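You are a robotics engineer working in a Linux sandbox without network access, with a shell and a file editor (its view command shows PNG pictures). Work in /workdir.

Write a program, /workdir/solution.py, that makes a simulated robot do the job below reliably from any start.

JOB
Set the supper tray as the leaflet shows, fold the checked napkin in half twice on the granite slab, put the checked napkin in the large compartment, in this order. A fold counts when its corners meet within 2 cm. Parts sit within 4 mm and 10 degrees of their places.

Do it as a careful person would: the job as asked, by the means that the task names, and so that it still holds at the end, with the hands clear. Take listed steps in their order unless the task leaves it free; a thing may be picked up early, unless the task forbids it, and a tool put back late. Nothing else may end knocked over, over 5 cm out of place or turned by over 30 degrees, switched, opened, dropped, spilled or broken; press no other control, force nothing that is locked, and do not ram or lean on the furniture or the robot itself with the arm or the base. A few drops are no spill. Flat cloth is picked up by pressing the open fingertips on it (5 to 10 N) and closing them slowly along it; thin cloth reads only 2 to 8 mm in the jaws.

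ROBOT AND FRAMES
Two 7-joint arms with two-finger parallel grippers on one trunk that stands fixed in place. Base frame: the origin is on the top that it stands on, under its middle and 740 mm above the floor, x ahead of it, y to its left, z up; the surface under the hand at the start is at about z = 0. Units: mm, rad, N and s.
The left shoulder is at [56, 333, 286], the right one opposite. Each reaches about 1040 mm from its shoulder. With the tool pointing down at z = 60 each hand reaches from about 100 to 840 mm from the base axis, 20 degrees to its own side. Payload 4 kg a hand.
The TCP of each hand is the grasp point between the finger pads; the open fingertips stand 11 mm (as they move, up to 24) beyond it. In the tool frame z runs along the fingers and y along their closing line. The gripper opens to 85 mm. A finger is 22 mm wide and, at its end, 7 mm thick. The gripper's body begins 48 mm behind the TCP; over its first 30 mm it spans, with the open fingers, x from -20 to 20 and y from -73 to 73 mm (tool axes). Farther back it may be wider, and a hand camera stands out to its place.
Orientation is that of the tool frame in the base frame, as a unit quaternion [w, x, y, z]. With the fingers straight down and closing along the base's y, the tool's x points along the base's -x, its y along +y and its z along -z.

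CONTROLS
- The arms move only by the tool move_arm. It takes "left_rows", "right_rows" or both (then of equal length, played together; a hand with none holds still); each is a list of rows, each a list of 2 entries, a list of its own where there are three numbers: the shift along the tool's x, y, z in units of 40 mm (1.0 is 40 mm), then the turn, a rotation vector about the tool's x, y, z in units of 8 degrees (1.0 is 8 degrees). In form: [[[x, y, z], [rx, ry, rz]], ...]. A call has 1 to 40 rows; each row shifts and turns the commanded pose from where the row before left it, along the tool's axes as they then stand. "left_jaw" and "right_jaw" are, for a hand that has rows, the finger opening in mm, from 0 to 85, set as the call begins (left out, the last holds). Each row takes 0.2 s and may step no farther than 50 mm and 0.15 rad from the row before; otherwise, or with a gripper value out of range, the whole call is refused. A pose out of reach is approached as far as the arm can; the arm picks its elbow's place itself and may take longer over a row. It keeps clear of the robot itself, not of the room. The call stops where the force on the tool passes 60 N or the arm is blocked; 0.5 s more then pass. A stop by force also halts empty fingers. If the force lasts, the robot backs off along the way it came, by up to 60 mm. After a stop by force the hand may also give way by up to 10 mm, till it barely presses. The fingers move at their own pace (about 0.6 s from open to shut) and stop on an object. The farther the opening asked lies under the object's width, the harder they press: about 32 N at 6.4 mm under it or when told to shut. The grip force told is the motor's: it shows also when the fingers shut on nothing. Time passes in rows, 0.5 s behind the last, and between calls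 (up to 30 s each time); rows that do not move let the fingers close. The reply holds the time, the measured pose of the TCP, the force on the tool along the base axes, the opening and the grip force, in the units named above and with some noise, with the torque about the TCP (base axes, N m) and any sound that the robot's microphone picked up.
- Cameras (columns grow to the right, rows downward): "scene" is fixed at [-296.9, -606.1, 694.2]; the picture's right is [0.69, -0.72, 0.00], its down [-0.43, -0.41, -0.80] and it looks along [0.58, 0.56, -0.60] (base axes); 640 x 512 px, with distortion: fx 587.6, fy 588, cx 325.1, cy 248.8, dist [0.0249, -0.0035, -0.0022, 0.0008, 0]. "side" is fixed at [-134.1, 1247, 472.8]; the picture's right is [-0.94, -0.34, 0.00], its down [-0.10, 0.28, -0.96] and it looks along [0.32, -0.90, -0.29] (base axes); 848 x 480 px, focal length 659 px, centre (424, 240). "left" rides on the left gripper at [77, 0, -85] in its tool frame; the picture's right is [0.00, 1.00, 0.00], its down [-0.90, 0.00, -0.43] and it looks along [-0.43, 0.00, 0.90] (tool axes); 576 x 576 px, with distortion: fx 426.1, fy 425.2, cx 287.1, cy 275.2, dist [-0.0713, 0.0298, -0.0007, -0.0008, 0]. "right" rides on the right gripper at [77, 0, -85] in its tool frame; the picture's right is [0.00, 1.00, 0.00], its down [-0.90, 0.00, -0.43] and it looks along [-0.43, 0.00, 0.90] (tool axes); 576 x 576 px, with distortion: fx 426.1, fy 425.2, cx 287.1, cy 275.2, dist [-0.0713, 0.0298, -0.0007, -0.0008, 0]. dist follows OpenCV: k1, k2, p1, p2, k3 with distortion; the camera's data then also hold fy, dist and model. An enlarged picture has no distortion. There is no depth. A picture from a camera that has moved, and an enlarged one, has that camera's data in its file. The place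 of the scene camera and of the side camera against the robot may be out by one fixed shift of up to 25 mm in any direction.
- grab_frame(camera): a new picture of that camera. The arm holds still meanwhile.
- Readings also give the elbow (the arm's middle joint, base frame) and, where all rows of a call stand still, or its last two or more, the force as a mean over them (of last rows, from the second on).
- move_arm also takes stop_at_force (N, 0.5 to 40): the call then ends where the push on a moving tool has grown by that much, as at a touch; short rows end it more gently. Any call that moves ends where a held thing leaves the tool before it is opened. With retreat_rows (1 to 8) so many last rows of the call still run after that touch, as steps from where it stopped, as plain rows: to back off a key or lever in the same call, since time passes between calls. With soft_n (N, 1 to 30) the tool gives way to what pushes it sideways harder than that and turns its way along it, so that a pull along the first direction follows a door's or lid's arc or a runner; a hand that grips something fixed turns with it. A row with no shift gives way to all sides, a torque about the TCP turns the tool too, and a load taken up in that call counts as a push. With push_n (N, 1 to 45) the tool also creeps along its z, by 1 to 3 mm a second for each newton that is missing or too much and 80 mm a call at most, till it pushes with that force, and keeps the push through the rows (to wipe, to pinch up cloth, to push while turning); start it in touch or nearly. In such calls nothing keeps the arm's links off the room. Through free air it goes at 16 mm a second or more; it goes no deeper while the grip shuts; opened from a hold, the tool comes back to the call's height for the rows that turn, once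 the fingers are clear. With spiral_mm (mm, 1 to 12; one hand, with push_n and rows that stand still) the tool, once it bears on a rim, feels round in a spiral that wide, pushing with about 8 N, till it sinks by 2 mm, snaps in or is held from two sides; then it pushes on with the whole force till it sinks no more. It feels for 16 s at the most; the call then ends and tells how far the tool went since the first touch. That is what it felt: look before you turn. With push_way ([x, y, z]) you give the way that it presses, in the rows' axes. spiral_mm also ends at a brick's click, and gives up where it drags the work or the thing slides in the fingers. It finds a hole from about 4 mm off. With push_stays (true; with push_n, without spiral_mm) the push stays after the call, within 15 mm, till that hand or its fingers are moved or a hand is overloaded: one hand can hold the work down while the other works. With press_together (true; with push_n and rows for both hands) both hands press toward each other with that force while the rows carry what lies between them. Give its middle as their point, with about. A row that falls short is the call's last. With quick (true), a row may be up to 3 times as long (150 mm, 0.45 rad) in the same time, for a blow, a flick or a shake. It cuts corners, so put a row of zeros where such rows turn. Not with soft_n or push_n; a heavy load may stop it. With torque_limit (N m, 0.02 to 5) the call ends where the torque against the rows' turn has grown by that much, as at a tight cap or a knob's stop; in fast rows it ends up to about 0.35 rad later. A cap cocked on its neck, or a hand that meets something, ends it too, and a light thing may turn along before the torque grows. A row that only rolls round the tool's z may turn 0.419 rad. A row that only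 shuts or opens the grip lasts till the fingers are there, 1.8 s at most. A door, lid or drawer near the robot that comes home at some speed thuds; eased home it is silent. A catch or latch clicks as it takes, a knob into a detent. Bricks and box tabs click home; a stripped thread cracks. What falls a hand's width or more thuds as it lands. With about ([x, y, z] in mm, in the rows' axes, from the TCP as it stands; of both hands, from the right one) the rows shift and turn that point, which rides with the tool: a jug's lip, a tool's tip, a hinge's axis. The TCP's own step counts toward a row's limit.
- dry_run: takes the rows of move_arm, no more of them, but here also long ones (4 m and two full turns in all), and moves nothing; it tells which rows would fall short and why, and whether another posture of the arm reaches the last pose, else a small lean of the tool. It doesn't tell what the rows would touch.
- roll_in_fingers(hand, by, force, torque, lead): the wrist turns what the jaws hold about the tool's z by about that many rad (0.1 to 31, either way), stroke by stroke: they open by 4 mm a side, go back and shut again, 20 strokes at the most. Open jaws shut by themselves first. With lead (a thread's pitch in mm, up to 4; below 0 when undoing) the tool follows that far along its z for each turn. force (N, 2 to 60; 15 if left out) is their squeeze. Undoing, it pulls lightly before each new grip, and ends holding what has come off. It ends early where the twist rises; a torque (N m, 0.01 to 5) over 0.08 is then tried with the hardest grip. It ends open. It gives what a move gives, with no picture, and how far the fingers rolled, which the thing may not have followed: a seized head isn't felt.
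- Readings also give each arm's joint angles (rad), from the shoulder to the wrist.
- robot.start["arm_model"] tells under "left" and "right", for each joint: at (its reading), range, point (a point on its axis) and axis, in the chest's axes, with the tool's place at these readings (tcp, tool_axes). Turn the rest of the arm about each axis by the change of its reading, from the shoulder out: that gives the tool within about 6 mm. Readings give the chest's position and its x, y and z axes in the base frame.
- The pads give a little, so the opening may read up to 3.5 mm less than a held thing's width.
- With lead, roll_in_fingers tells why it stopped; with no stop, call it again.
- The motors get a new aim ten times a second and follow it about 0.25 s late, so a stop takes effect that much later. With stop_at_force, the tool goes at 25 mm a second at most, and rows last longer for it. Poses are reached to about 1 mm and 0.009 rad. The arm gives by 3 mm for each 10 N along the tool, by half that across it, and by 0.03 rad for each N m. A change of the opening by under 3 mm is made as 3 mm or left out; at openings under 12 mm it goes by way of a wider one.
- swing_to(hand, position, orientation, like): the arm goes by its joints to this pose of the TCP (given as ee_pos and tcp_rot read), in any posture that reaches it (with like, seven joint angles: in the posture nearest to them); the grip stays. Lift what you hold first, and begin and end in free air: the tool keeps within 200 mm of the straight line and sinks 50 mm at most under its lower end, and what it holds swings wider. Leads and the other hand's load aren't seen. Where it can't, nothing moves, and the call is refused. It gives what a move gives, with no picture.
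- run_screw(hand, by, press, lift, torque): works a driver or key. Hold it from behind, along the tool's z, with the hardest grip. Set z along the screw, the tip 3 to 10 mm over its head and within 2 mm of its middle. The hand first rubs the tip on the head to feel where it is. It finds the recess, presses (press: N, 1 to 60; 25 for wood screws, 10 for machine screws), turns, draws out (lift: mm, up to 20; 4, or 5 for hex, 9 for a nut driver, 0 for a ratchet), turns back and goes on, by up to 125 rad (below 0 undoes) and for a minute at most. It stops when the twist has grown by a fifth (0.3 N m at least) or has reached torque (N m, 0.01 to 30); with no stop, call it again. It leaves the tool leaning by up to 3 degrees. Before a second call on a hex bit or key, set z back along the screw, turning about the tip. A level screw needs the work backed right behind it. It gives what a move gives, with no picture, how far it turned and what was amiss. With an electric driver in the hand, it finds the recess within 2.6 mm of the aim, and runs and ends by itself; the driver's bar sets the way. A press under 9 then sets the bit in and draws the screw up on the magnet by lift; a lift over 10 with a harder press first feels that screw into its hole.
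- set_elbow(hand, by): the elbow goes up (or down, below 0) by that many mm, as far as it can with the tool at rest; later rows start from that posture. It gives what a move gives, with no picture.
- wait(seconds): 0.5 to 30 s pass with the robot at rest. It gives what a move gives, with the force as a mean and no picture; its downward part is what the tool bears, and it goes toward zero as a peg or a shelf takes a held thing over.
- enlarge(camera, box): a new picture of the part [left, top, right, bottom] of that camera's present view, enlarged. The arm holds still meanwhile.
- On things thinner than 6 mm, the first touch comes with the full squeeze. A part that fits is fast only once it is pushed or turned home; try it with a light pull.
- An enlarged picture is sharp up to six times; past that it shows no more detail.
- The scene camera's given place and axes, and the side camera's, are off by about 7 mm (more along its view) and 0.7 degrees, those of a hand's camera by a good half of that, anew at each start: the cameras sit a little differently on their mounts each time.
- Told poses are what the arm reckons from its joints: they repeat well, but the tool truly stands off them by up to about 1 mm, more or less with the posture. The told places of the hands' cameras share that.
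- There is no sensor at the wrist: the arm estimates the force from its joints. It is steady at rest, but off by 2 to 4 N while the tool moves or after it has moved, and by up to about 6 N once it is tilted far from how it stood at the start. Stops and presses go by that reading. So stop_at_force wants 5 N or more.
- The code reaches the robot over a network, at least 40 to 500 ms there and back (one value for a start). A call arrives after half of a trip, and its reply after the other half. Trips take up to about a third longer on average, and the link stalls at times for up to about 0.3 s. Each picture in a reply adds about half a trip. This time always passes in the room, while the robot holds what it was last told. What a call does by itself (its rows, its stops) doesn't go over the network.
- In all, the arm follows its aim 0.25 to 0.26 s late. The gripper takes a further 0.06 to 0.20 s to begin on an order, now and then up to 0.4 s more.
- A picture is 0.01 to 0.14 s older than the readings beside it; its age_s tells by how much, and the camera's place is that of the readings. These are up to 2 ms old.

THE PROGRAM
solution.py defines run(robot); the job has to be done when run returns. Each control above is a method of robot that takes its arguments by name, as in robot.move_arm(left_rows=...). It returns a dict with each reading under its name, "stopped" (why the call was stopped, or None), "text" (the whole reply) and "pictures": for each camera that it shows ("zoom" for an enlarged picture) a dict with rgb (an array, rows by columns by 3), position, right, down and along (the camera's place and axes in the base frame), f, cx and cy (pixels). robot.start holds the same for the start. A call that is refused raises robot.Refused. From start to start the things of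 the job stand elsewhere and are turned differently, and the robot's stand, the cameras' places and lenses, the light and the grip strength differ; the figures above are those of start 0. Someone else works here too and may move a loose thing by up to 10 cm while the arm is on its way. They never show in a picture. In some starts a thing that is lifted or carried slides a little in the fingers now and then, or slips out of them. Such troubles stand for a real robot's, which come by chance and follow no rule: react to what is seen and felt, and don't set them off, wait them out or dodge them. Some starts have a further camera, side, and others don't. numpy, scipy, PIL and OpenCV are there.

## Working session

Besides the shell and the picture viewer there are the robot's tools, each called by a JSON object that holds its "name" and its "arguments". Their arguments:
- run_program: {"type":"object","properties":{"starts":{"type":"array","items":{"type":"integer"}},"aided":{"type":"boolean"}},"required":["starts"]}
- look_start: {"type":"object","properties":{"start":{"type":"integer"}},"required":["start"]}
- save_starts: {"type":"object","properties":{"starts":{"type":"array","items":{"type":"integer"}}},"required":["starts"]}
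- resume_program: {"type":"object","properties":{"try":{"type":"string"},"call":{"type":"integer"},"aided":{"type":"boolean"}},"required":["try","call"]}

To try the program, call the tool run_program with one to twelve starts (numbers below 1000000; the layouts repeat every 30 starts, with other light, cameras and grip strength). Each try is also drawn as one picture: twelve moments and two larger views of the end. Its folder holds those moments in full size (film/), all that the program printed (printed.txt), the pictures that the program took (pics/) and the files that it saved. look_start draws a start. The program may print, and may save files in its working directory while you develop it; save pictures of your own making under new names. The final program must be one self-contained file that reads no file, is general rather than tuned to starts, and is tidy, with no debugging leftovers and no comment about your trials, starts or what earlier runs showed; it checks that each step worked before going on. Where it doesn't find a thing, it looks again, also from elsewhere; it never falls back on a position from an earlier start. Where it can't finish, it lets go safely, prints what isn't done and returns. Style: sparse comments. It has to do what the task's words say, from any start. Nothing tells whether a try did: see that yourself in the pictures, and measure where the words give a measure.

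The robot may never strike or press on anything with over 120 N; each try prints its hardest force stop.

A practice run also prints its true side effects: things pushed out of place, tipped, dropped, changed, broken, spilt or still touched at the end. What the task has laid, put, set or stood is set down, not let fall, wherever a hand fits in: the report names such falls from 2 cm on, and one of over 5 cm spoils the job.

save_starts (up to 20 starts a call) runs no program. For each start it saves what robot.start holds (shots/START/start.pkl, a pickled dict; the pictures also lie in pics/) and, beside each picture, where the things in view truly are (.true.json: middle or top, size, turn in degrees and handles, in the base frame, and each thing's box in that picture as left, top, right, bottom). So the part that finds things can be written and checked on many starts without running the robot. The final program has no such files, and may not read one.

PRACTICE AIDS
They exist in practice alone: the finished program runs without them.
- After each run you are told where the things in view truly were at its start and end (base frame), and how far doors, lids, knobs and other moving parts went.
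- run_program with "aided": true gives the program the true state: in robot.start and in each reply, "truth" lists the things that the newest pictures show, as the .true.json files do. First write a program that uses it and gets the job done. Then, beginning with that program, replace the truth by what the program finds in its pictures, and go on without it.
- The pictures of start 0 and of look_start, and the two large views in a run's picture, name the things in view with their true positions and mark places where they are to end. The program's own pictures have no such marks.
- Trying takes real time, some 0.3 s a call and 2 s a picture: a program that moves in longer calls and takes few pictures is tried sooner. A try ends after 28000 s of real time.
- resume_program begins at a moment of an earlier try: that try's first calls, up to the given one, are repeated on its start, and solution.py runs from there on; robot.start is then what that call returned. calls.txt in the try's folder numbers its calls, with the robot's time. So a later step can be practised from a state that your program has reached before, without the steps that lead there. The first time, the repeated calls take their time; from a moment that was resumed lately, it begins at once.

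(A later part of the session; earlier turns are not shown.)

```bash
cd /workdir; cat dev/c_cloth.py dev/xp.py dev/x21.py; cat tmp/build2.sh; cat tmp/t15.py tmp/t16.py; cat tmp/mont.py
```

```text
class Outline:
    """The napkin's outline: four sides, each a curve round a rectangle."""

    def __init__(self, centre, yaw, sides):
        self.sides = sides
        self.corners = []
        for k in range(4):
            (a, b), (c, d) = sides[k][[-8, -1]], sides[(k + 1) % 4][[7, 0]]
            ahead, back = unit(unit(b - a) + way(yaw + 90 * k + 90)), unit(unit(d - c) + way(yaw + 90 * k))
            self.corners.append(b + ahead * np.linalg.solve(np.array([ahead[:2], -back[:2]]).T, (d - b)[:2])[0])
        self.corners = np.array(self.corners)
        self.centre, self.yaw = centre, yaw
        self.points = np.concatenate([np.vstack([s, c]) for s, c in zip(sides, self.corners)])
        self.size = np.array([np.median(sides[k] @ way(yaw + 90 * k)) - np.median(sides[k + 2] @ way(yaw + 90 * k))
                              for k in (0, 1)])

    def edge(self, near, inward):
        """The point of the outline that lies in line with `near` along `inward`."""
        side = self.sides[int(np.round(wrap(heading(-inward) - self.yaw) / 90)) % 4]
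        aside = np.abs((side - near) @ np.cross(UP, inward))
        return near + inward * np.mean((side[aside < aside.min() + 9] - near) @ inward)


def see_napkin(view, near, half=270):
    """The outline of the checked cloth near a point, or None."""
    points = grid(near, 0, half)
    rgb, free = view.sample(points, view.colours(0.9)), view.sample(points, view.free) > 0
    red, green, blue = np.moveaxis(rgb + 1, -1, 0)
    checks = ((red - 2 * green + blue) / (red + green + blue) > 0.22) & (red > 1.9 * green) & (red > 40) & free
    checks = cv2.morphologyEx(checks.astype(np.uint8), cv2.MORPH_OPEN, disc(2))
    count, labels = cv2.connectedComponents(cv2.dilate(checks, disc(15)))
    if count < 2:
        return None
    cloth = checks * (labels == 1 + np.argmax(np.bincount(labels[checks > 0])[1:]))
    if cloth.sum() < 1500:
        return None
    middle, size, yaw = cv2.minAreaRect(points[cloth > 0][:, :2].astype(np.float32))
    centre, size = at(middle, near[2]), np.array(size) / 2

    # A colour table learnt inside and outside the red checks tells cloth from ground.
    hull = cv2.fillConvexPoly(np.zeros_like(checks), cv2.convexHull(cv2.findNonZero(cloth)), 1)
    away = cv2.distanceTransform(1 - hull, cv2.DIST_L2, 3)
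    shade = np.log(rgb + 1)
    cells = np.stack([(shade[..., 0] - shade[..., 1]) * 30 + 8, (shade[..., 1] - shade[..., 2]) * 30 + 12,
                      shade[..., 1] * 9 - 15], axis=-1)
    cells = np.ravel_multi_index(tuple(np.moveaxis(cells.astype(int), -1, 0)), (64, 40, 40), mode="clip")
    inside, outside = (ndimage.gaussian_filter(np.bincount(cells[m], minlength=102400).reshape(64, 40, 40)
                                               / max(m.sum(), 1), 1.0).ravel()
                       for m in ((hull > 0) & free, (away > 14) & (away < 45) & free))
    vote = ((inside - outside) / (inside + outside + 2e-6))[cells].astype(np.float32) * free

    sides, seen = [], []
    for k in range(4):
        out, depth, length = yaw + 90 * k, size[k % 2], size[1 - k % 2]
        band = grid(centre + (depth - 10) * way(out), out, (36, max(length - 12, 12)))
        cell = (band - points[0, 0]).astype(np.float32)
        votes = cv2.remap(vote, cell[..., 1], cell[..., 0], cv2.INTER_LINEAR)
        gain = ndimage.gaussian_filter1d(np.cumsum(votes, axis=0), 7, axis=1, mode="nearest")
        best = ndimage.gaussian_filter1d(np.argmax(gain, axis=0) + 0.5, 4, mode="nearest")
        sides.append((band[0] + best[:, None] * way(out))[::3])
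        seen.append(view.sample((sides[-1] + 4 * way(out))[None], view.free).mean())
    outline = Outline(centre, yaw, sides)
    outline.whole = min(seen) > 0.9
    return outline
NAMES = dict(cup='soup cup', cover='soup cup cover', dish='relish dish', salt='salt pot', pepper='pepper pot', spoon='beech soup spoon')
COUNT = [0]; LAST = {}; HELD = [None]
_logged2 = Hand.call
def tpose(n):
    t = TRUTH[NAMES[n]]; return at(t['centre'], t['foot_top_z'][0]), turn(UP, t['yaw'] + 90)
def _watch(self, control, **k):
    r = _logged2(self, control, **k); COUNT[0] += 1
    if r.get('stopped'): log('LOC stopped', r['stopped'])
    for n, t in TRUTH.items():
        if 'centre' not in t or n == 'empanada': continue
        s = np.array([*t['centre'], t.get('yaw', 0), t.get('tilt', 0)], float)
        if HELD[0] and n == NAMES[HELD[0][1]]:
            p, R = HELD[0][0].pose; log('   held', (R.T @ (s[:3] - p)), 'tilt', s[4], 'yaw', round(wrap(s[3] - heading(R[:, 1]))), 'z', s[2])
        elif n in LAST and (norm((s - LAST[n])[:3]) > 2.5 or s[4] - LAST[n][4] > 3): log('LOC moved', n, LAST[n], s, 'call', COUNT[0], control, self.pose[0])
        LAST[n] = s
    return r
Hand.call = _watch
_picture = Hand.picture; TAG = ['']
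def _tagged(self):
    v = _picture(self)
    with open('views.pkl', 'ab') as f: pickle.dump(dict(tag=TAG[0], call=COUNT[0], side=self.side, pose=self.pose, gap=self.gap, mount=self.mount, truth=dict(TRUTH), tray=self.room.tray), f)
    return v
Hand.picture = _tagged
def park(H): H.travel([H.cartesian([105 if H.side == 'left' else -105, 400, 350, 0, 0, 0])])
def run(robot):
    for x in robot.start['truth']: TRUTH[x['name']] = x
    room = Room(); rd = dict(robot.start); hands = [Hand(robot, rd, room, s) for s in ('left', 'right')]
    room.posts['unknown'] = [((400, 0), 2000, 280)]
    for H in hands:
        sg = 1 if H.side == 'left' else -1
        if sg > 0: park(hands[1])
        for b in (-55, 0, 55):
            TAG[0] = 'survey'; H.look_at(at(H.chain.base + 370*way(b), 0), 620, [b + 180], raise_by=6)
        if sg > 0: park(H)
    del room.posts['unknown']
    tray = np.array(TRUTH['granite slab']['top']) + [-14, 370, 0]; room.tray = np.array([tray[0], tray[1], -1.0]); room.leaflets = [(at(np.array(TRUTH['leaflet']['centre']) - [96, -2, 0], 0), -1.0, 212)]
    parts = make_parts()
    for n, p in parts.items(): p.pose = tpose(n); room.posts[n] = p.posts()
    hands.sort(key=lambda h: norm((h.chain.base - tray - [0, 100, 0])[:2])); active = [H]; calibrated = set()
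    def use(H):
        if active[0] is not H: park(active[0]); active[0] = H
        if H not in calibrated:
            TAG[0] = 'calibrate'; b = heading(H.chain.base - tray)
            views = [H.look_at(at(tray, 12), 440, [b + o + d for d in (0, -20, 20, -40, 40)], raise_by=6) for o in (-80, 0, 80)]
            room.tray, H.mount, q = fit_tray(views, room.tray, H.mount, True); calibrated.add(H); log('LOC calibrated', room.tray, round(q, 2))
    use(hands[0])
    for n, part in parts.items():
        xy = (-61, -107) if n == 'spoon' else RINGS['cup' if n == 'cover' else n][:2]
        if n in ('salt', 'pepper'): part.period = 120
        for attempt in range(4):
            goal = at(room.tray, 0) + turn(UP, room.tray[2]) @ at(xy, 66 if n == 'cover' else 6)
            part.pose = tpose(n); room.posts[n] = part.posts()
            if TRUTH[NAMES[n]]['tilt'] > 20: log('LOC lying', n); TAG[0] = 'lying ' + n; active[0].look_at(part.pose[0], 250); break
            if norm(part.pose[0] - goal) < 4: break
            M = plan_move(hands, part, goal, room.tray[2])
            if M is None: log('LOC no plan', n); break
            H = M.hand; use(H); W = M.poses()
            TAG[0] = 'near ' + n; H.look_at(part.pose[0], 300)
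            H.travel(W, jaw=part.opening); TAG[0] = 'hover ' + n; H.picture()
            if norm(tpose(n)[0] - part.pose[0]) > 4: continue
            stop = H.move(W[1:2], step=5, stop_at_force=8)
            if stop or norm(tpose(n)[0] - part.pose[0]) > 4: H.move(W[:1]); continue
            H.stay(1, jaw=0); HELD[0] = (H, n); log('LOC gripped', n, H.gap, H.read('grasp_force'))
            stop = H.move(W[2:3], step=20); TAG[0] = 'lifted ' + n; H.picture()
            for i in range(3, len(W) - 1, 6):
                stop = stop or H.move(W[i:min(i + 6, len(W) - 1)], step=25)
            TAG[0] = 'over ' + n; H.picture()
            if not stop:
                H.move([raised(W[-1], 14)], step=10, settle=1)
                stop = H.move([raised(W[-1], -5)], step=2, stop_at_force=6); log('LOC down', n, H.pose[0] - W[-1][0], H.read('ft_force'))
            HELD[0] = None; H.stay(1, jaw=part.width + 16); H.move([raised(H.pose, part.top - part.tips + 28)], step=20, jaw=part.width + 16)
            TAG[0] = 'after ' + n; H.stay(1, jaw=part.opening); H.picture(); log('LOC placed', n, tpose(n)[0] - goal, TRUTH[NAMES[n]]['tilt'], TRUTH[NAMES[n]]['yaw'])
        part.pose = tpose(n); room.posts[n] = part.posts()
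    TAG[0] = 'end'; H.look_at(at(tray, 12), 440)
#!/bin/bash
cd /workdir; cat dev/[a-h]_*.py dev/xn.py dev/xp.py dev/$1.py > solution.py
exec(open('/workdir/tmp/vl.py').read())
run=sys.argv[1]; rows=[]
for tag in ('hover','over','after'):
    R={r['tag']:r for r in records(run,tag)}
    rows.append(np.hstack([cv2.resize(cv2.imread(R[tag+' '+n]['file']),(300,300),interpolation=cv2.INTER_AREA) for n in NAMES]))
cv2.imwrite('tmp/m1.png',np.vstack(rows))
exec(open('/workdir/tmp/vl.py').read())
for run in runs('025')+['024_start5402']:
    W=woods(run); V=views_of(run,'survey',W); T=things(int(run[-4:])); tr=np.array(T['granite slab']['top'])+[-14,370,0]; t=time.time()
    G=spot_tray(V); t1=time.time(); P,_,q=fit_tray([v for v in V if norm((v.position-at(G[0],0))[:2])<330] or V,G[0],np.zeros(6),False); t2=time.time()
    L=spot_leaflets(V,P); lf=np.array(T['leaflet']['centre'])-[96,-2,0]
    print(run[-4:],[g-[tr[0],tr[1],-1] for g in G[:2]],P-[tr[0],tr[1],-1],'%.2f'%q,[((l[0]-lf)[:2],round(l[1])) for l in L],'%.1f %.1f %.1f'%(t1-t,t2-t1,time.time()-t2))
import sys,cv2,numpy as np
def mont(files,out,cols,scale=1.0,labels=None):
    ims=[cv2.imread(f) if isinstance(f,str) else f for f in files]
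    ims=[cv2.resize(i,None,fx=scale,fy=scale,interpolation=cv2.INTER_AREA if scale<1 else cv2.INTER_CUBIC) for i in ims]
    h=max(i.shape[0] for i in ims);w=max(i.shape[1] for i in ims)
    rows=(len(ims)+cols-1)//cols
    M=np.zeros((rows*h,cols*w,3),np.uint8)
    for k,i in enumerate(ims):
        i=i.copy()
        if labels: cv2.putText(i,str(labels[k]),(4,18),0,0.6,(0,255,0),2)
        M[k//cols*h:k//cols*h+i.shape[0],k%cols*w:k%cols*w+i.shape[1]]=i
    cv2.imwrite(out,M)
if __name__=='__main__':
    out,cols,scale=sys.argv[1],int(sys.argv[2]),float(sys.argv[3])
    fs=sys.argv[4:]
    mont(fs,out,cols,scale,[f.split('/')[-1][:-4] for f in fs])
```

```bash
cd /workdir; cat dev/xn.py dev/x19.py; cat tmp/mock.py
```

```text
import os, time, pickle
from itertools import combinations
np.set_printoptions(precision=1, suppress=True, linewidth=200)
LOG = open('log.txt', 'a')
def log(*a): print(*a, file=LOG, flush=True)
def start_no(): return int(os.getcwd().split('start')[-1].split('_')[0])
_call = Hand.call
TRUTH = {}
def _logged(self, control, **k):
    t = time.time()
    r = _call(self, control, **k); h = self.side
    for x in r.get('truth', []): TRUTH[x['name']] = x
    if h+'_ee_pos' in r:
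        known = ('_ee_pos','_tcp_rot','_ft_force','_torque','_finger_gap','_grasp_force','_joint angles','_elbow','chest','time','joints allow','mean force','stops so far')
        extra = [l[:200] for l in r['text'].split('\n') if not any(x in l.split(':')[0] for x in known)]
        log('%.1f' % r['time'], control, h, {a: (len(v) if 'rows' in a and not isinstance(v, int) else v) for a, v in k.items() if a not in ('hand','position','orientation','like')}, '->', r[h+'_ee_pos'], 'F', r[h+'_ft_force'], 'T', r[h+'_torque'], 'gap', r[h+'_finger_gap'], r[h+'_grasp_force'], 'q', np.round(r[h+'_joint angles'], 2).tolist(), extra or '', 'real %.1f' % (time.time()-t))
    return r
Hand.call = _logged
def zoom_at(H, cam, P, size):
    c = H.robot.start['pictures'][cam]
    d = np.array(P, float) - c['position']; z = d @ c['along']
    u, v = c['cx'] + c['f']*(d @ c['right'])/z, c['cy'] + c['f']*(d @ c['down'])/z
    h, w = c['rgb'].shape[:2]; a = min(w/2, size/2*c['f']/z); b = a*h/w
    u = np.clip(u, a, w-a); v = np.clip(v, b, h-b)
    return H.call('enlarge', camera=cam, box=[int(x) for x in (u-a, v-b, u+a, v+b)])['pictures']['zoom']
def own(): return np.array(TRUTH['checked napkin']['own_corners'])
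def setup(robot, sides=('right',)):
    for x in robot.start['truth']: TRUTH[x['name']] = x
    slab = np.array(TRUTH['granite slab']['top']); tray = slab + [-14, 370, 0]
    room = Room(); room.tray = np.array([tray[0], tray[1], -1.0]); room.leaflets = [(at(np.array(TRUTH['leaflet']['centre']) - [96, -2, 0], 0), -1.0, 212) if 'leaflet' in TRUTH else (at(tray + [193, 46, 0], 0), -1.0, 232), (at(tray + [193, 820, 0], 0), -1.0, 235)]
    for n, r, h in (('soup cup', 42, 68), ('soup cup cover', 42, 34), ('salt pot', 17, 54), ('pepper pot', 17, 54), ('relish dish', 26, 32)):
        if n in TRUTH: room.posts[n] = [(TRUTH[n]['centre'][:2], r, h)]
    rd = dict(robot.start); hands = {s: Hand(robot, rd, room, s) for s in ('left', 'right')}
    L = hands['left']; L.travel([L.cartesian([118, 420, 350, 0, 0, 0])])
    H = hands['right']; b = heading(H.chain.base - tray)
    views = [H.look_at(at(tray, 12), 440, [b + o + d for d in (0, -20, 20, -40, 40)], raise_by=6) for o in (-80, 0, 80)]
    room.tray, H.mount, q = fit_tray(views, room.tray, H.mount, True)
    log('calibrated', room.tray, H.mount.round(2).tolist(), q)
    pickle.dump(H.mount, open('mount.pkl', 'wb'))
    return hands, slab
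def look_cloth(H, near, dist, tag, z=9.5):
    V = H.look_at(at(near, z), dist, [89, 179, 269, 359]); O = see_napkin(V, at(near, z))
    log('PIC', tag, 'size', O.size, 'whole', O.whole)
    return O
class Fr:
    def __init__(s, K1, u, v, order): s.K1, s.u, s.v, s.order = at(K1, 0), u, v, list(order)
    def P(s, a, b): return s.K1 + a*s.u + b*s.v
    def n(s, f): return np.sin(np.radians(f))*s.u + np.cos(np.radians(f))*s.v
    def hd(s, f): return heading(s.n(f))
    def note(s, tag):
        t = TRUTH['checked napkin']; c = own()[s.order]
        L = np.array([[round((k - s.K1) @ s.u), round((k - s.K1) @ s.v), k[2]] for k in c]).astype(int)
        log('LOC', tag, L.tolist(), 'top', int(t['top_z']), t['lies_open'], (L[0]-L[2])[:2].tolist(), (L[1]-L[3])[:2].tolist(), 'sp', int(max(norm(a-b) for a, b in combinations(c, 2)))); return c
def track5(pts, flip, z0):
    out = []
    for p, h, hd, t, *r in pts:
        R = turn(np.cross(UP, way(hd)), t) @ turn(way(hd), r[0] if r else 0) @ tool(hd + flip)
        out.append((at(p, z0 + h) - TIP*R[:, 2], R))
    return out
def rollpath(F, g, end, D, phi1, h, k, last, tilt, t0=0, tend=30, roll=0, rise=45, hend=12, hd0=0):
    D0 = norm(at(end - g, 0)); f0 = np.degrees(np.arctan2((end-g) @ F.u, (end-g) @ F.v))
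    pts = [(g, 0, F.hd(hd0), t0, roll), (g + 0.3*rise*F.n(0), 0.6*rise, F.hd(hd0*0.7 + k*phi1*0.3), t0 + (tilt-t0)*0.6, roll*0.6), (g + 0.9*rise*F.n(phi1/2), rise, F.hd(hd0*0.3 + k*phi1*0.7), tilt, roll*0.3), (g + D*F.n(phi1), 30 + (h-20), F.hd(k*phi1), tilt)]
    for s in np.linspace(0, 1, 7)[1:]:
        f = phi1 + (f0-phi1)*s
        pts.append((g + (D + (D0-D)*s)*F.n(f), h if s < 0.9 else hend, F.hd(k*phi1*(1-s) + last*s), min(tilt, tend + 45*(1-s))))
    return pts
def pinch(H, pose, jaw, force=7, lift=0.0):
    p, R = pose; p = p + (TIP - reach_of_tips(jaw))*R[:, 2] + lift*UP
    H.move([(p + 2*UP, R)], step=20, jaw=jaw)
    H.stay(3, push_n=force)
    H.stay(2, push_n=force, jaw=0)
    log('pinched', H.gap)
def release(H, v, kind, z0, opening=22):
    H.stay(1, jaw=opening)
    p, R = H.pose
    if kind == 0:
        H.move([(p + 8*UP - 12*R[:, 2], R), (p - 25*R[:, 2] + 70*UP, R)], step=25)
    else:
        low = (hand_points(int(opening))[:40*3] @ R.T + p)[:, 2].min()
        low = (hand_points(int(opening)) @ R.T + p)[:, 2].min()
        p = p + (z0 + 1.5 - low)*UP
        H.move([(p, R), (p + kind*v, R), (p + (kind + 10)*v + 70*UP, R)], step=12)
import json
def rec(kind, **k):
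    with open('rec.jsonl', 'a') as f: print(json.dumps(dict(kind=kind, **k), default=lambda x: np.round(np.asarray(x, float), 1).tolist()), file=f)
def loc(F): return np.array([[(k - F.K1) @ F.u, (k - F.K1) @ F.v, k[2]] for k in own()[F.order]])
def roll2(F, g, end, D, P):
    phi, h, k, last, tilt, rise, hd0 = (P[x] for x in 'phi h k last tilt rise hd0'.split()); t0 = P.get('t0', 0)
    D0 = norm(at(end - g, 0)); f0 = np.degrees(np.arctan2((end-g) @ F.u, (end-g) @ F.v)); y1 = k*phi - hd0
    pts = [(g, 0, F.hd(hd0), t0), (g + 0.3*rise*F.n(hd0), 0.6*rise, F.hd(hd0*0.7 + y1*0.3), t0 + (tilt-t0)*0.6), (g + 0.9*rise*F.n((phi + hd0)/2), rise, F.hd(hd0*0.3 + y1*0.7), tilt), (g + D*F.n(phi), 10 + h, F.hd(y1), tilt, P['roll']*0.5)]
    for s in np.linspace(0, 1, 7)[1:]:
        f = phi + (f0-phi)*s; b = np.sin(np.pi*s)
        pts.append((g + (D + (D0-D)*s + P['bulge']*b)*F.n(f), h if s < 0.9 else 12, F.hd(k*phi*(1-s) + last*s - hd0 + P['ymid']*b), min(tilt, P.get('tend', 30) + 45*(1-s)), P['roll']*(b if s > 0.5 else 0.5 + b/2)))
    return pts
def pinch2(H, F, inner, hd, flip, jaw, dh, force, still, ztop):
    """inner: where the inner finger's face stands."""
    n = way(hd); tl = lambda g: -np.degrees(np.arcsin(min(dh/max(g, 14), 0.14)))
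    p, R = track5([(inner - jaw/2*n, -dh/2, hd, tl(jaw))], flip, ztop)[0]
    p = p + (TIP - reach_of_tips(jaw))*R[:, 2]
    H.move([(p + 2*UP, R)], step=20, jaw=jaw, settle=1)
    H.stay(3, push_n=force)
    gs = [jaw] + [g for g in np.arange(jaw - 8, 13, -8)] + [0]
    for g0, g1 in zip(gs, gs[1:]):
        R = H.pose[1]
        shift = R.T @ (n*(g0 - g1)/2*still*(1 if g1 else 0.5)) - [0, 0, reach_of_tips(g1) - reach_of_tips(g0)]
        spin = R.T @ np.cross(UP, n)*(tl(g1) - tl(g0))
        H.rows([[(shift/40).tolist(), (spin/8).tolist()], STILL], jaw=g1, push_n=force)
    log('pinched', H.gap)
def feasible(H, W, gap=0):
    if os.environ.get("DBG"): log("feas", H.room.clearance(W, gap, ("table",)), H.chain.follow(H.joints[None], subdivide(H.pose, W, 40)), H.joints.round(2).tolist())
    return H.room.clearance(W, gap, ('table',)) > 5 and H.chain.follow(H.joints[None], subdivide(H.pose, W, 40))[0] < 0.97
def errs(F, tag, **k):
    L = loc(F); log('LOC', tag, L[:, :2].round().astype(int).tolist(), 'top', int(TRUTH['checked napkin']['top_z']), (L[0]-L[2])[:2].round().astype(int).tolist(), (L[1]-L[3])[:2].round().astype(int).tolist(),
        'sp', int(max(norm((a-b)[:2]) for a, b in combinations(L, 2))), k or ''); rec(tag, K=L, **k); return L
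def rub(H, p, d, force, z=10.5, jaw=0):
    d = at(d, 0); hd = heading(d)
    path = lambda f: [(at(p, z + 45 + TIP), tool(hd + f)), (at(p, z + 3 + TIP), tool(hd + f)), (at(p + d, z + TIP), tool(hd + f)), (at(p + d, z + 45 + TIP), tool(hd + f))]
    b = H.easiest([(abs(H.polar(path(f)[0])[3] - H.polar(H.pose)[3])/900, path(f)) for f in (0, 90, 180, -90)], jaw, spare=('table',))
    if b is None: log('LOC unreachable rub'); return
    W = b[1]; H.travel(W, jaw=jaw); H.move(W[1:2], step=25); H.stay(3, push_n=force); q, R = H.pose
    H.move([(q + d, R)], step=6, push_n=force, settle=1); q, R = H.pose
    H.move([(q + 45*UP, R)], step=25)
def straddle(H, pose, jaw, force):
    p, R = pose; p = p + (TIP - reach_of_tips(jaw))*R[:, 2]
    H.move([(p + 2*UP, R)], step=20, jaw=jaw, settle=1); H.stay(3, push_n=force)
    gs = [jaw] + [g for g in np.arange(jaw - 12, 13, -12)] + [0]
    for g0, g1 in zip(gs, gs[1:]):
        H.rows([[[0, 0, -(reach_of_tips(g1) - reach_of_tips(g0))/40], [0, 0, 0]], STILL], jaw=g1, push_n=force)
    log('pinched', H.gap)
# hd0, last, final, a, du, dv
G1 = [(0, -15, None, 74, 0, -3), (-10, -15, None, 74, 0, -3), (-10, -22, 0, 74, 0, -6), (-18, -20, None, 74, 0, -3), (0, -22, 0, 74, 0, -6), (-10, -20, None, 64, 0, -3)]
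# a, depth, still, phi, short, h, last, du, dv
G2 = [(16, 26, 1, 30, .9, 25, -8, -12, -5), (16, 32, 0, 30, .9, 25, -8, -12, -5), (16, 26, 1, 30, .8, 25, -8, -12, -5), (24, 32, 0, 30, .8, 30, -14, -8, -5)]
G3 = [(30, 1), (30, 0), (38, 0)]
BASE = dict(phi=24, short=.96, rise=45, h=20, k=2, last=-15, tilt=38, bulge=0, ymid=0, roll=0, step=25)
def option(slab): return [1, 0, 2, 3] if -700 < slab[1] < -400 else [0, 1, 3, 2]
pre = lambda W: [(W[0][0] + 50*UP, W[0][1])] + W
def roll(H, F, g, held, P, target, z, flips, jaw, grip, drag=0):
    m, aa = (held - F.K1) @ F.v, (held - F.K1) @ F.u
    def plan(t, fl, drag=0):
        phi = np.radians(P['phi']); D = 2*((161.5 - m)*np.cos(phi) - aa*np.sin(phi))*P['short']
        pts = roll2(F, g, target() + drag + aa*F.u + (10 - m)*F.v, D, dict(P, tilt=t[0], tend=t[1]))
        if P.get('final') is not None: pts.append((pts[-1][0], pts[-1][1], F.hd(P['final'] - P['hd0']), pts[-1][3]))
        return track5(pts, fl, z)
    b = H.easiest([(0.02*(70 - sum(t)), pre(plan(t, f, drag)), f, t) for t in ((38, 30), (38, 24), (30, 30), (30, 24), (38, 18), (22, 22), (14, 14), (6, 6)) for f in flips], jaw, spare=('table',))
    if b is None: log('LOC unreachable'); return False
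    _, W, fl, t = b; H.travel(W, jaw=jaw); grip(W[1], fl); errs(F, 'shut', gap=H.gap, t=t)
    if H.gap < 1.2: H.stay(1, jaw=jaw); H.move(W[:1]); return False
    W = plan(t, fl)
    if not feasible(H, W[2:]): W = b[1][1:]; log('LOC kept plan')
    if H.move(W[1:], step=P['step']): log('LOC slipped')
    errs(F, 'held'); release(H, F.v, 0, z); return True
def lay(H, G, edge, n, goal, n2, depth, still, L, z):
    """edge: point of the crease, n: outward; goal: where that point is to lie."""
    Z = lambda p, h, t, f: (lambda R: (at(p, h) - TIP*R[:, 2], R))(turn(np.cross(UP, n2), t) @ tool(heading(n) + f))
    inner = edge - depth*n; jaw = depth + 10; g = inner + jaw/2*n*(1 - 0.85*still); g2 = goal - (depth - 8)*n2; options = []; back = n @ n2
    for f, t in product((90, -90), (30, 20, 10, 0)):
        W = [Z(g, 70, 0, f), Z(g, 11, 0, f), Z(g, 50, 0, f), Z(g - 30*n, 120, 0, f), Z(g - 70*n, L + 50, 0, f), Z(g2 - (L + 70)*n2, L + 50, t*0.3, f), Z(g2 - (L + 30)*n2, L + 10, t*0.5, f), Z(g2 - 70*n2, 60, t, f), Z(g2 - 25*n2, 32, t*0.7, f), Z(g2, 12, 0, f)]
        options.append((0.02*(45 - t), W, f, t))
    b = H.easiest(options, jaw, spare=('table', 'tray'))
    if b is None: log('LOC unreachable lay'); return False
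    W = b[1]; H.travel(W, jaw=jaw); pinch2(H, G, inner, heading(-n), 180 + b[2], jaw, 0, 7, still, z); errs(G, 'c-shut', gap=H.gap, t=b[3])
    if H.gap < 1.2: H.stay(1, jaw=jaw); H.move(W[:1]); return False
    if H.move(W[2:], step=25): log('LOC slipped')
    errs(G, 'c-held'); H.stay(1, jaw=30); p, R = H.pose; H.move([(p + 70*UP, R)], step=20); return True
def run(robot):
    hands, slab = setup(robot); H = hands['right']; s = start_no(); i = (s//30) % 12
    g1, g2, g3 = G1[i % len(G1)], G2[i % len(G2)], G3[i % len(G3)]; log('LOC variant', g1, g2, g3); order = option(slab)
    O = look_cloth(H, slab, 520, 'flat')
    K = own()[order]; u = unit(at(K[1]-K[0], 0)); v = at(K[2]-K[0], 0); v = unit(v - (v @ u)*u); F = Fr(K[0], u, v, order)
    hd0, last, final, a, du, dv = g1; n = F.n(hd0); jaw = 36; inner = at(O.edge(F.P(a, 0), v), 0) + jaw*n; du += -1 - 0.85*((K[2] - K[0]) @ u)
    if not roll(H, F, inner - jaw/2*n, inner + 2*n, dict(BASE, last=last, hd0=hd0, final=final), lambda: at(own()[order[2]], 0) + du*u + dv*v, 9.5, (90, -90), jaw, lambda pose, fl: pinch(H, pose, jaw), -9*u - 19*v): return
    O = look_cloth(H, slab + 60*v, 470, 'one', 12); L = errs(F, 'one')
    for j in (0, 1):
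        K = own()[order]
        if norm(K[j] - K[j + 2]) > 28:
            e = at(O.edge(at(K[j + 2], 0) + (1 - 2*j)*(60, 110)[i % 2]*u - 160*v, v), 0); lay(H, F, e, -v, e - 10*v, -v, 28, 1, 125, 11)
            O = look_cloth(H, slab + 60*v, 470, 'mended', 12); L = errs(F, 'mended')
    K1, K2, K3, K4 = own()[order]
    if max(norm(K1 - K3), norm(K2 - K4)) > 40: return
    if K1[1] > K2[1]: order = [order[j] for j in (1, 0, 3, 2)]; K1, K2, K3, K4 = own()[order]
    a, depth, still, phi, short, h, last, du, dv = g2; v2 = unit(at(K4 - K3, 0)); u2 = unit(v - (v @ v2)*v2); pair = at((K1 + K3)/2, 0)
    e = at(O.edge(pair - 160*u2 + a*v2, u2), 0); G = Fr(e - a*v2, u2, v2, order); W0 = (pair - G.K1) @ u2
    for depth in (depth, depth + 6):
        inner = e + depth*u2; jaw = depth + 8
        grip = lambda pose, fl: pinch2(H, G, inner, heading(u2), G.hd(0) + fl - heading(u2), jaw, 0, 7, still, 11)
        if roll(H, G, inner - jaw/2*u2*(1 - 0.85*still), inner + 11*v2, dict(BASE, phi=phi, short=short, h=h, last=last, hd0=0), lambda: at(own()[[order[1], order[3]]].mean(0), 0) + (du - W0)*u2 + dv*v2, 12, (0, 180), jaw, grip): break
    else: return
    box = at(H.room.tray, 0) + [-56, 31, 0]
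    for depth in (g3[0], g3[0] + 6):
        O = look_cloth(H, at(own()[order[3]], 0) - 80*u2 - 80*v2, 380, 'two', 16); L = errs(G, 'two')
        if lay(H, G, at(O.edge(O.centre, v2), 0), -v2, box + 80*way(89), way(89), depth, g3[1], 160 - depth, 13): break
    H.look_at(at(box, 10), 330); errs(G, 'c-end', off=(at(TRUTH['checked napkin']['centre'], 0) - box)[:2].round().tolist())
import pickle,sys,os,importlib.util,numpy as np,json,cv2,time
from scipy.spatial.transform import Rotation
spec=importlib.util.spec_from_file_location('solution','/workdir/solution.py')
os.makedirs('/workdir/tmp/mk_start%s'%sys.argv[1],exist_ok=True); os.chdir('/workdir/tmp/mk_start%s'%sys.argv[1]); open('log.txt','w').close()
S=importlib.util.module_from_spec(spec); spec.loader.exec_module(S)
class Robot:
    class Refused(Exception): pass
    def __init__(s,n):
        s.start=pickle.load(open('/workdir/shots/%d/start.pkl'%(n%30),'rb')); s.r=dict(s.start); s.ch={h:S.Chain(s.start,h) for h in('left','right')}; s.n=0
        s.t0=list({t['name']:t for c in ('right','left','scene','side') for t in json.load(open('/workdir/shots/%d/pics/000_%s.true.json'%(n%30,c)))['things']}.values()); s.held=None
        s.c=np.array([t for t in s.t0 if t['name']=='checked napkin'][0]['own_corners']); s.start['truth']=s.truth(); s.rows=0
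    def truth(s):
        out=[dict(t) for t in s.t0]
        for t in out:
            if t['name']=='checked napkin': t['own_corners']=s.c.tolist()
        return out
    def out(s,text=""):
        s.c[:,2]=30 if os.environ.get("UP") else s.c[:,2]
        s.r.update(text=text,stopped=None,truth=s.truth()); return dict(s.r)
    def put(s,h,p,R,q):
        x,y,z,w=Rotation.from_matrix(R).as_quat(); s.r[h+'_ee_pos']=p.round(1).tolist(); s.r[h+'_tcp_rot']=[w,x,y,z]; s.r[h+'_joint angles']=q.tolist()
    def move_arm(s,**k):
        for h in('left','right'):
            if h+'_rows' not in k: continue
            p=np.array(s.r[h+'_ee_pos'])
            w,x,y,z=s.r[h+'_tcp_rot']; R=Rotation.from_quat([x,y,z,w]).as_matrix()
            W={'soup cup':5,'soup cup cover':22,'relish dish':51,'salt pot':31,'pepper pot':31,'beech soup spoon':12}
            near=min((t for t in s.t0 if t['name'] in W),key=lambda t:abs(np.linalg.norm((t['centre']-p-15*R[:,2])[:2])-39*(t['name']=='soup cup')))
            if s.held and k.get(h+'_jaw',0)>5:
                t=s.held[0]; z0=66 if 'cover' in t['name'] else 6; t['centre'][2]=z0+t['size'][2]/2; t['foot_top_z']=[z0,z0+t['size'][2]]; s.held=None; s.r[h+'_finger_gap']=k[h+'_jaw']
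            elif k.get(h+'_jaw',9)<5 and np.linalg.norm(near['centre']-p)<75:
                s.held=(near,R.T@(near['centre']-p),near['yaw']-S.heading(R[:,1])); s.r[h+'_finger_gap']=W[near['name']]
            elif h+'_jaw' in k:
                if s.r[h+'_finger_gap']>5 and k[h+'_jaw']<5: s.g=p
                if s.r[h+'_finger_gap']<5 and k[h+'_jaw']>5 and p[2]<80:
                    d=(p-s.g)[:2]; ax=int(abs(d[1])>abs(d[0])); sg=np.sign(d[ax]); c=s.c.copy()
                    if s.n<2:
                        for i in range(4):
                            if (c[i,ax]-c[:,ax].mean())*sg<0:
                                j=min((j for j in range(4) if (c[j,ax]-c[:,ax].mean())*sg>0),key=lambda j:abs(c[j,1-ax]-c[i,1-ax])); s.c[i]=c[j]
                        s.c[:,ax]-=20*sg
                    s.n+=1
                s.r[h+'_finger_gap']=max(k[h+'_jaw'],4.0)
            w,x,y,z=s.r[h+'_tcp_rot']; R=Rotation.from_quat([x,y,z,w]).as_matrix(); q=np.array([s.r[h+'_joint angles']])
            assert 1<=len(k[h+'_rows'])<=40
            for d,r in k[h+'_rows']:
                assert np.linalg.norm(d)*40<=50 and np.linalg.norm(r)*8<=8.6; s.rows+=1
                p=p+R@np.array(d)*40; R=R@Rotation.from_rotvec(np.radians(8*np.array(r))).as_matrix(); q,_,_=s.ch[h].approach(q,(p,R),3)
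            s.put(h,p,R,q[0])
            if s.held: t=s.held[0]; t['centre']=(p+R@s.held[1]).tolist(); t['yaw']=s.held[2]+S.heading(R[:,1])
        return s.out()
    def swing_to(s,hand,position,orientation,like):
        w,x,y,z=orientation; s.put(hand,np.array(position),Rotation.from_quat([x,y,z,w]).as_matrix(),np.array(like)); return s.out()
    def grab_frame(s,camera): return {'pictures':{camera:s.start['pictures'].get(camera)},'truth':s.truth(),'text':''}
    def enlarge(s,camera,box): return {'pictures':{'zoom':s.start['pictures'].get(camera)},'truth':s.truth(),'text':''}
R=Robot(int(sys.argv[1]))
def fake(view,near,half=270):
    c=R.c.copy(); lo,hi=c.min(0),c.max(0); mid=np.array([t for t in R.t0 if t['name']=='granite slab'][0]['top'])
    for ax in (0,1):
        if hi[ax]-lo[ax]<100:
            if lo[ax]>mid[ax]: lo[ax]=hi[ax]-157
            else: hi[ax]=lo[ax]+157
    ce=(lo+hi)/2; sz=(hi-lo)/2
    O=S.Outline(ce,0,[np.array([ce+sz[k%2]*S.way(90*k)+t*S.way(90*k+90) for t in np.arange(-sz[1-k%2]+12,sz[1-k%2]-12,3)]) for k in range(4)]); O.whole=True; return O
S.see_napkin=fake; S.fit_tray=lambda v,p,m,c,**k:(p,m,1.0)
t=time.time(); S.run(R); print('cpu %.1f rows %d'%(time.time()-t,R.rows),end=' ')
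```

View /workdir/start0/pics/000_scene.png

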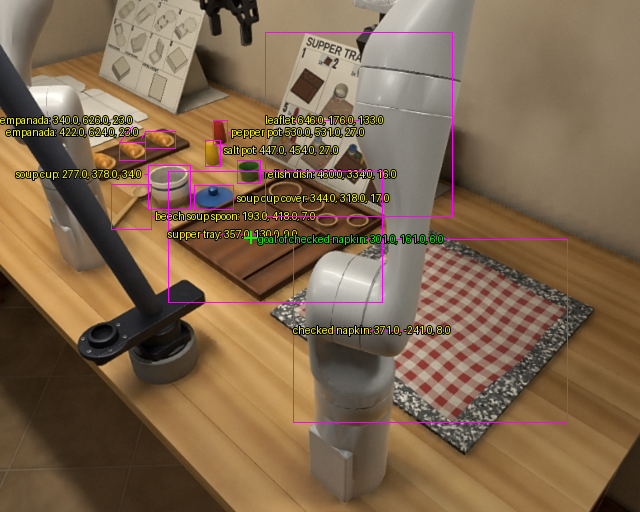

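```bash
cd /workdir; python tmp/t15.py 025_start5431; ls runs/016_*/pics | head -50; ls runs | tail -40
```

```text
runs/016_start2880/pics:
000_left.json
000_left.png
000_right.json
000_right.png
000_scene.json
000_scene.png
000_side.json
000_side.png
006_left.json
006_left.png
008_left.json
008_left.png
012_left.json
012_left.png
015_left.json
015_left.png
017_left.json
017_left.png
020_left.json
020_left.png
024_left.json
024_left.png
027_left.json
027_left.png
031_left.json
031_left.png
035_left.json
035_left.png
039_left.json
039_left.png
043_left.json
043_left.png
045_left.json
045_left.png
049_left.json
049_left.png
052_left.json
052_left.png
057_left.json
057_left.png
062_left.json
062_left.png
066_left.json
066_left.png
067_zoom.json
067_zoom.png
072_right.json
072_right.png
075_right.json
021_start4953
021_start4983
021_start5013
022_start5040
022_start5070
022_start5100
022_start5130
022_start5160
022_start5191
022_start5223
022_start5253
022_start5283
022_start5311
022_start5343
022_start5371
023_start0
024_start5400
024_start5401
024_start5402
024_start5403
024_start5404
024_start5406
024_start5407
024_start5410
024_start5411
024_start5413
024_start5414
024_start5423
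025_start5430
025_start5431
025_start5433
025_start5434
025_start5436
025_start5437
025_start5440
025_start5441
025_start5443
025_start5444
025_start5451
025_start5453
```

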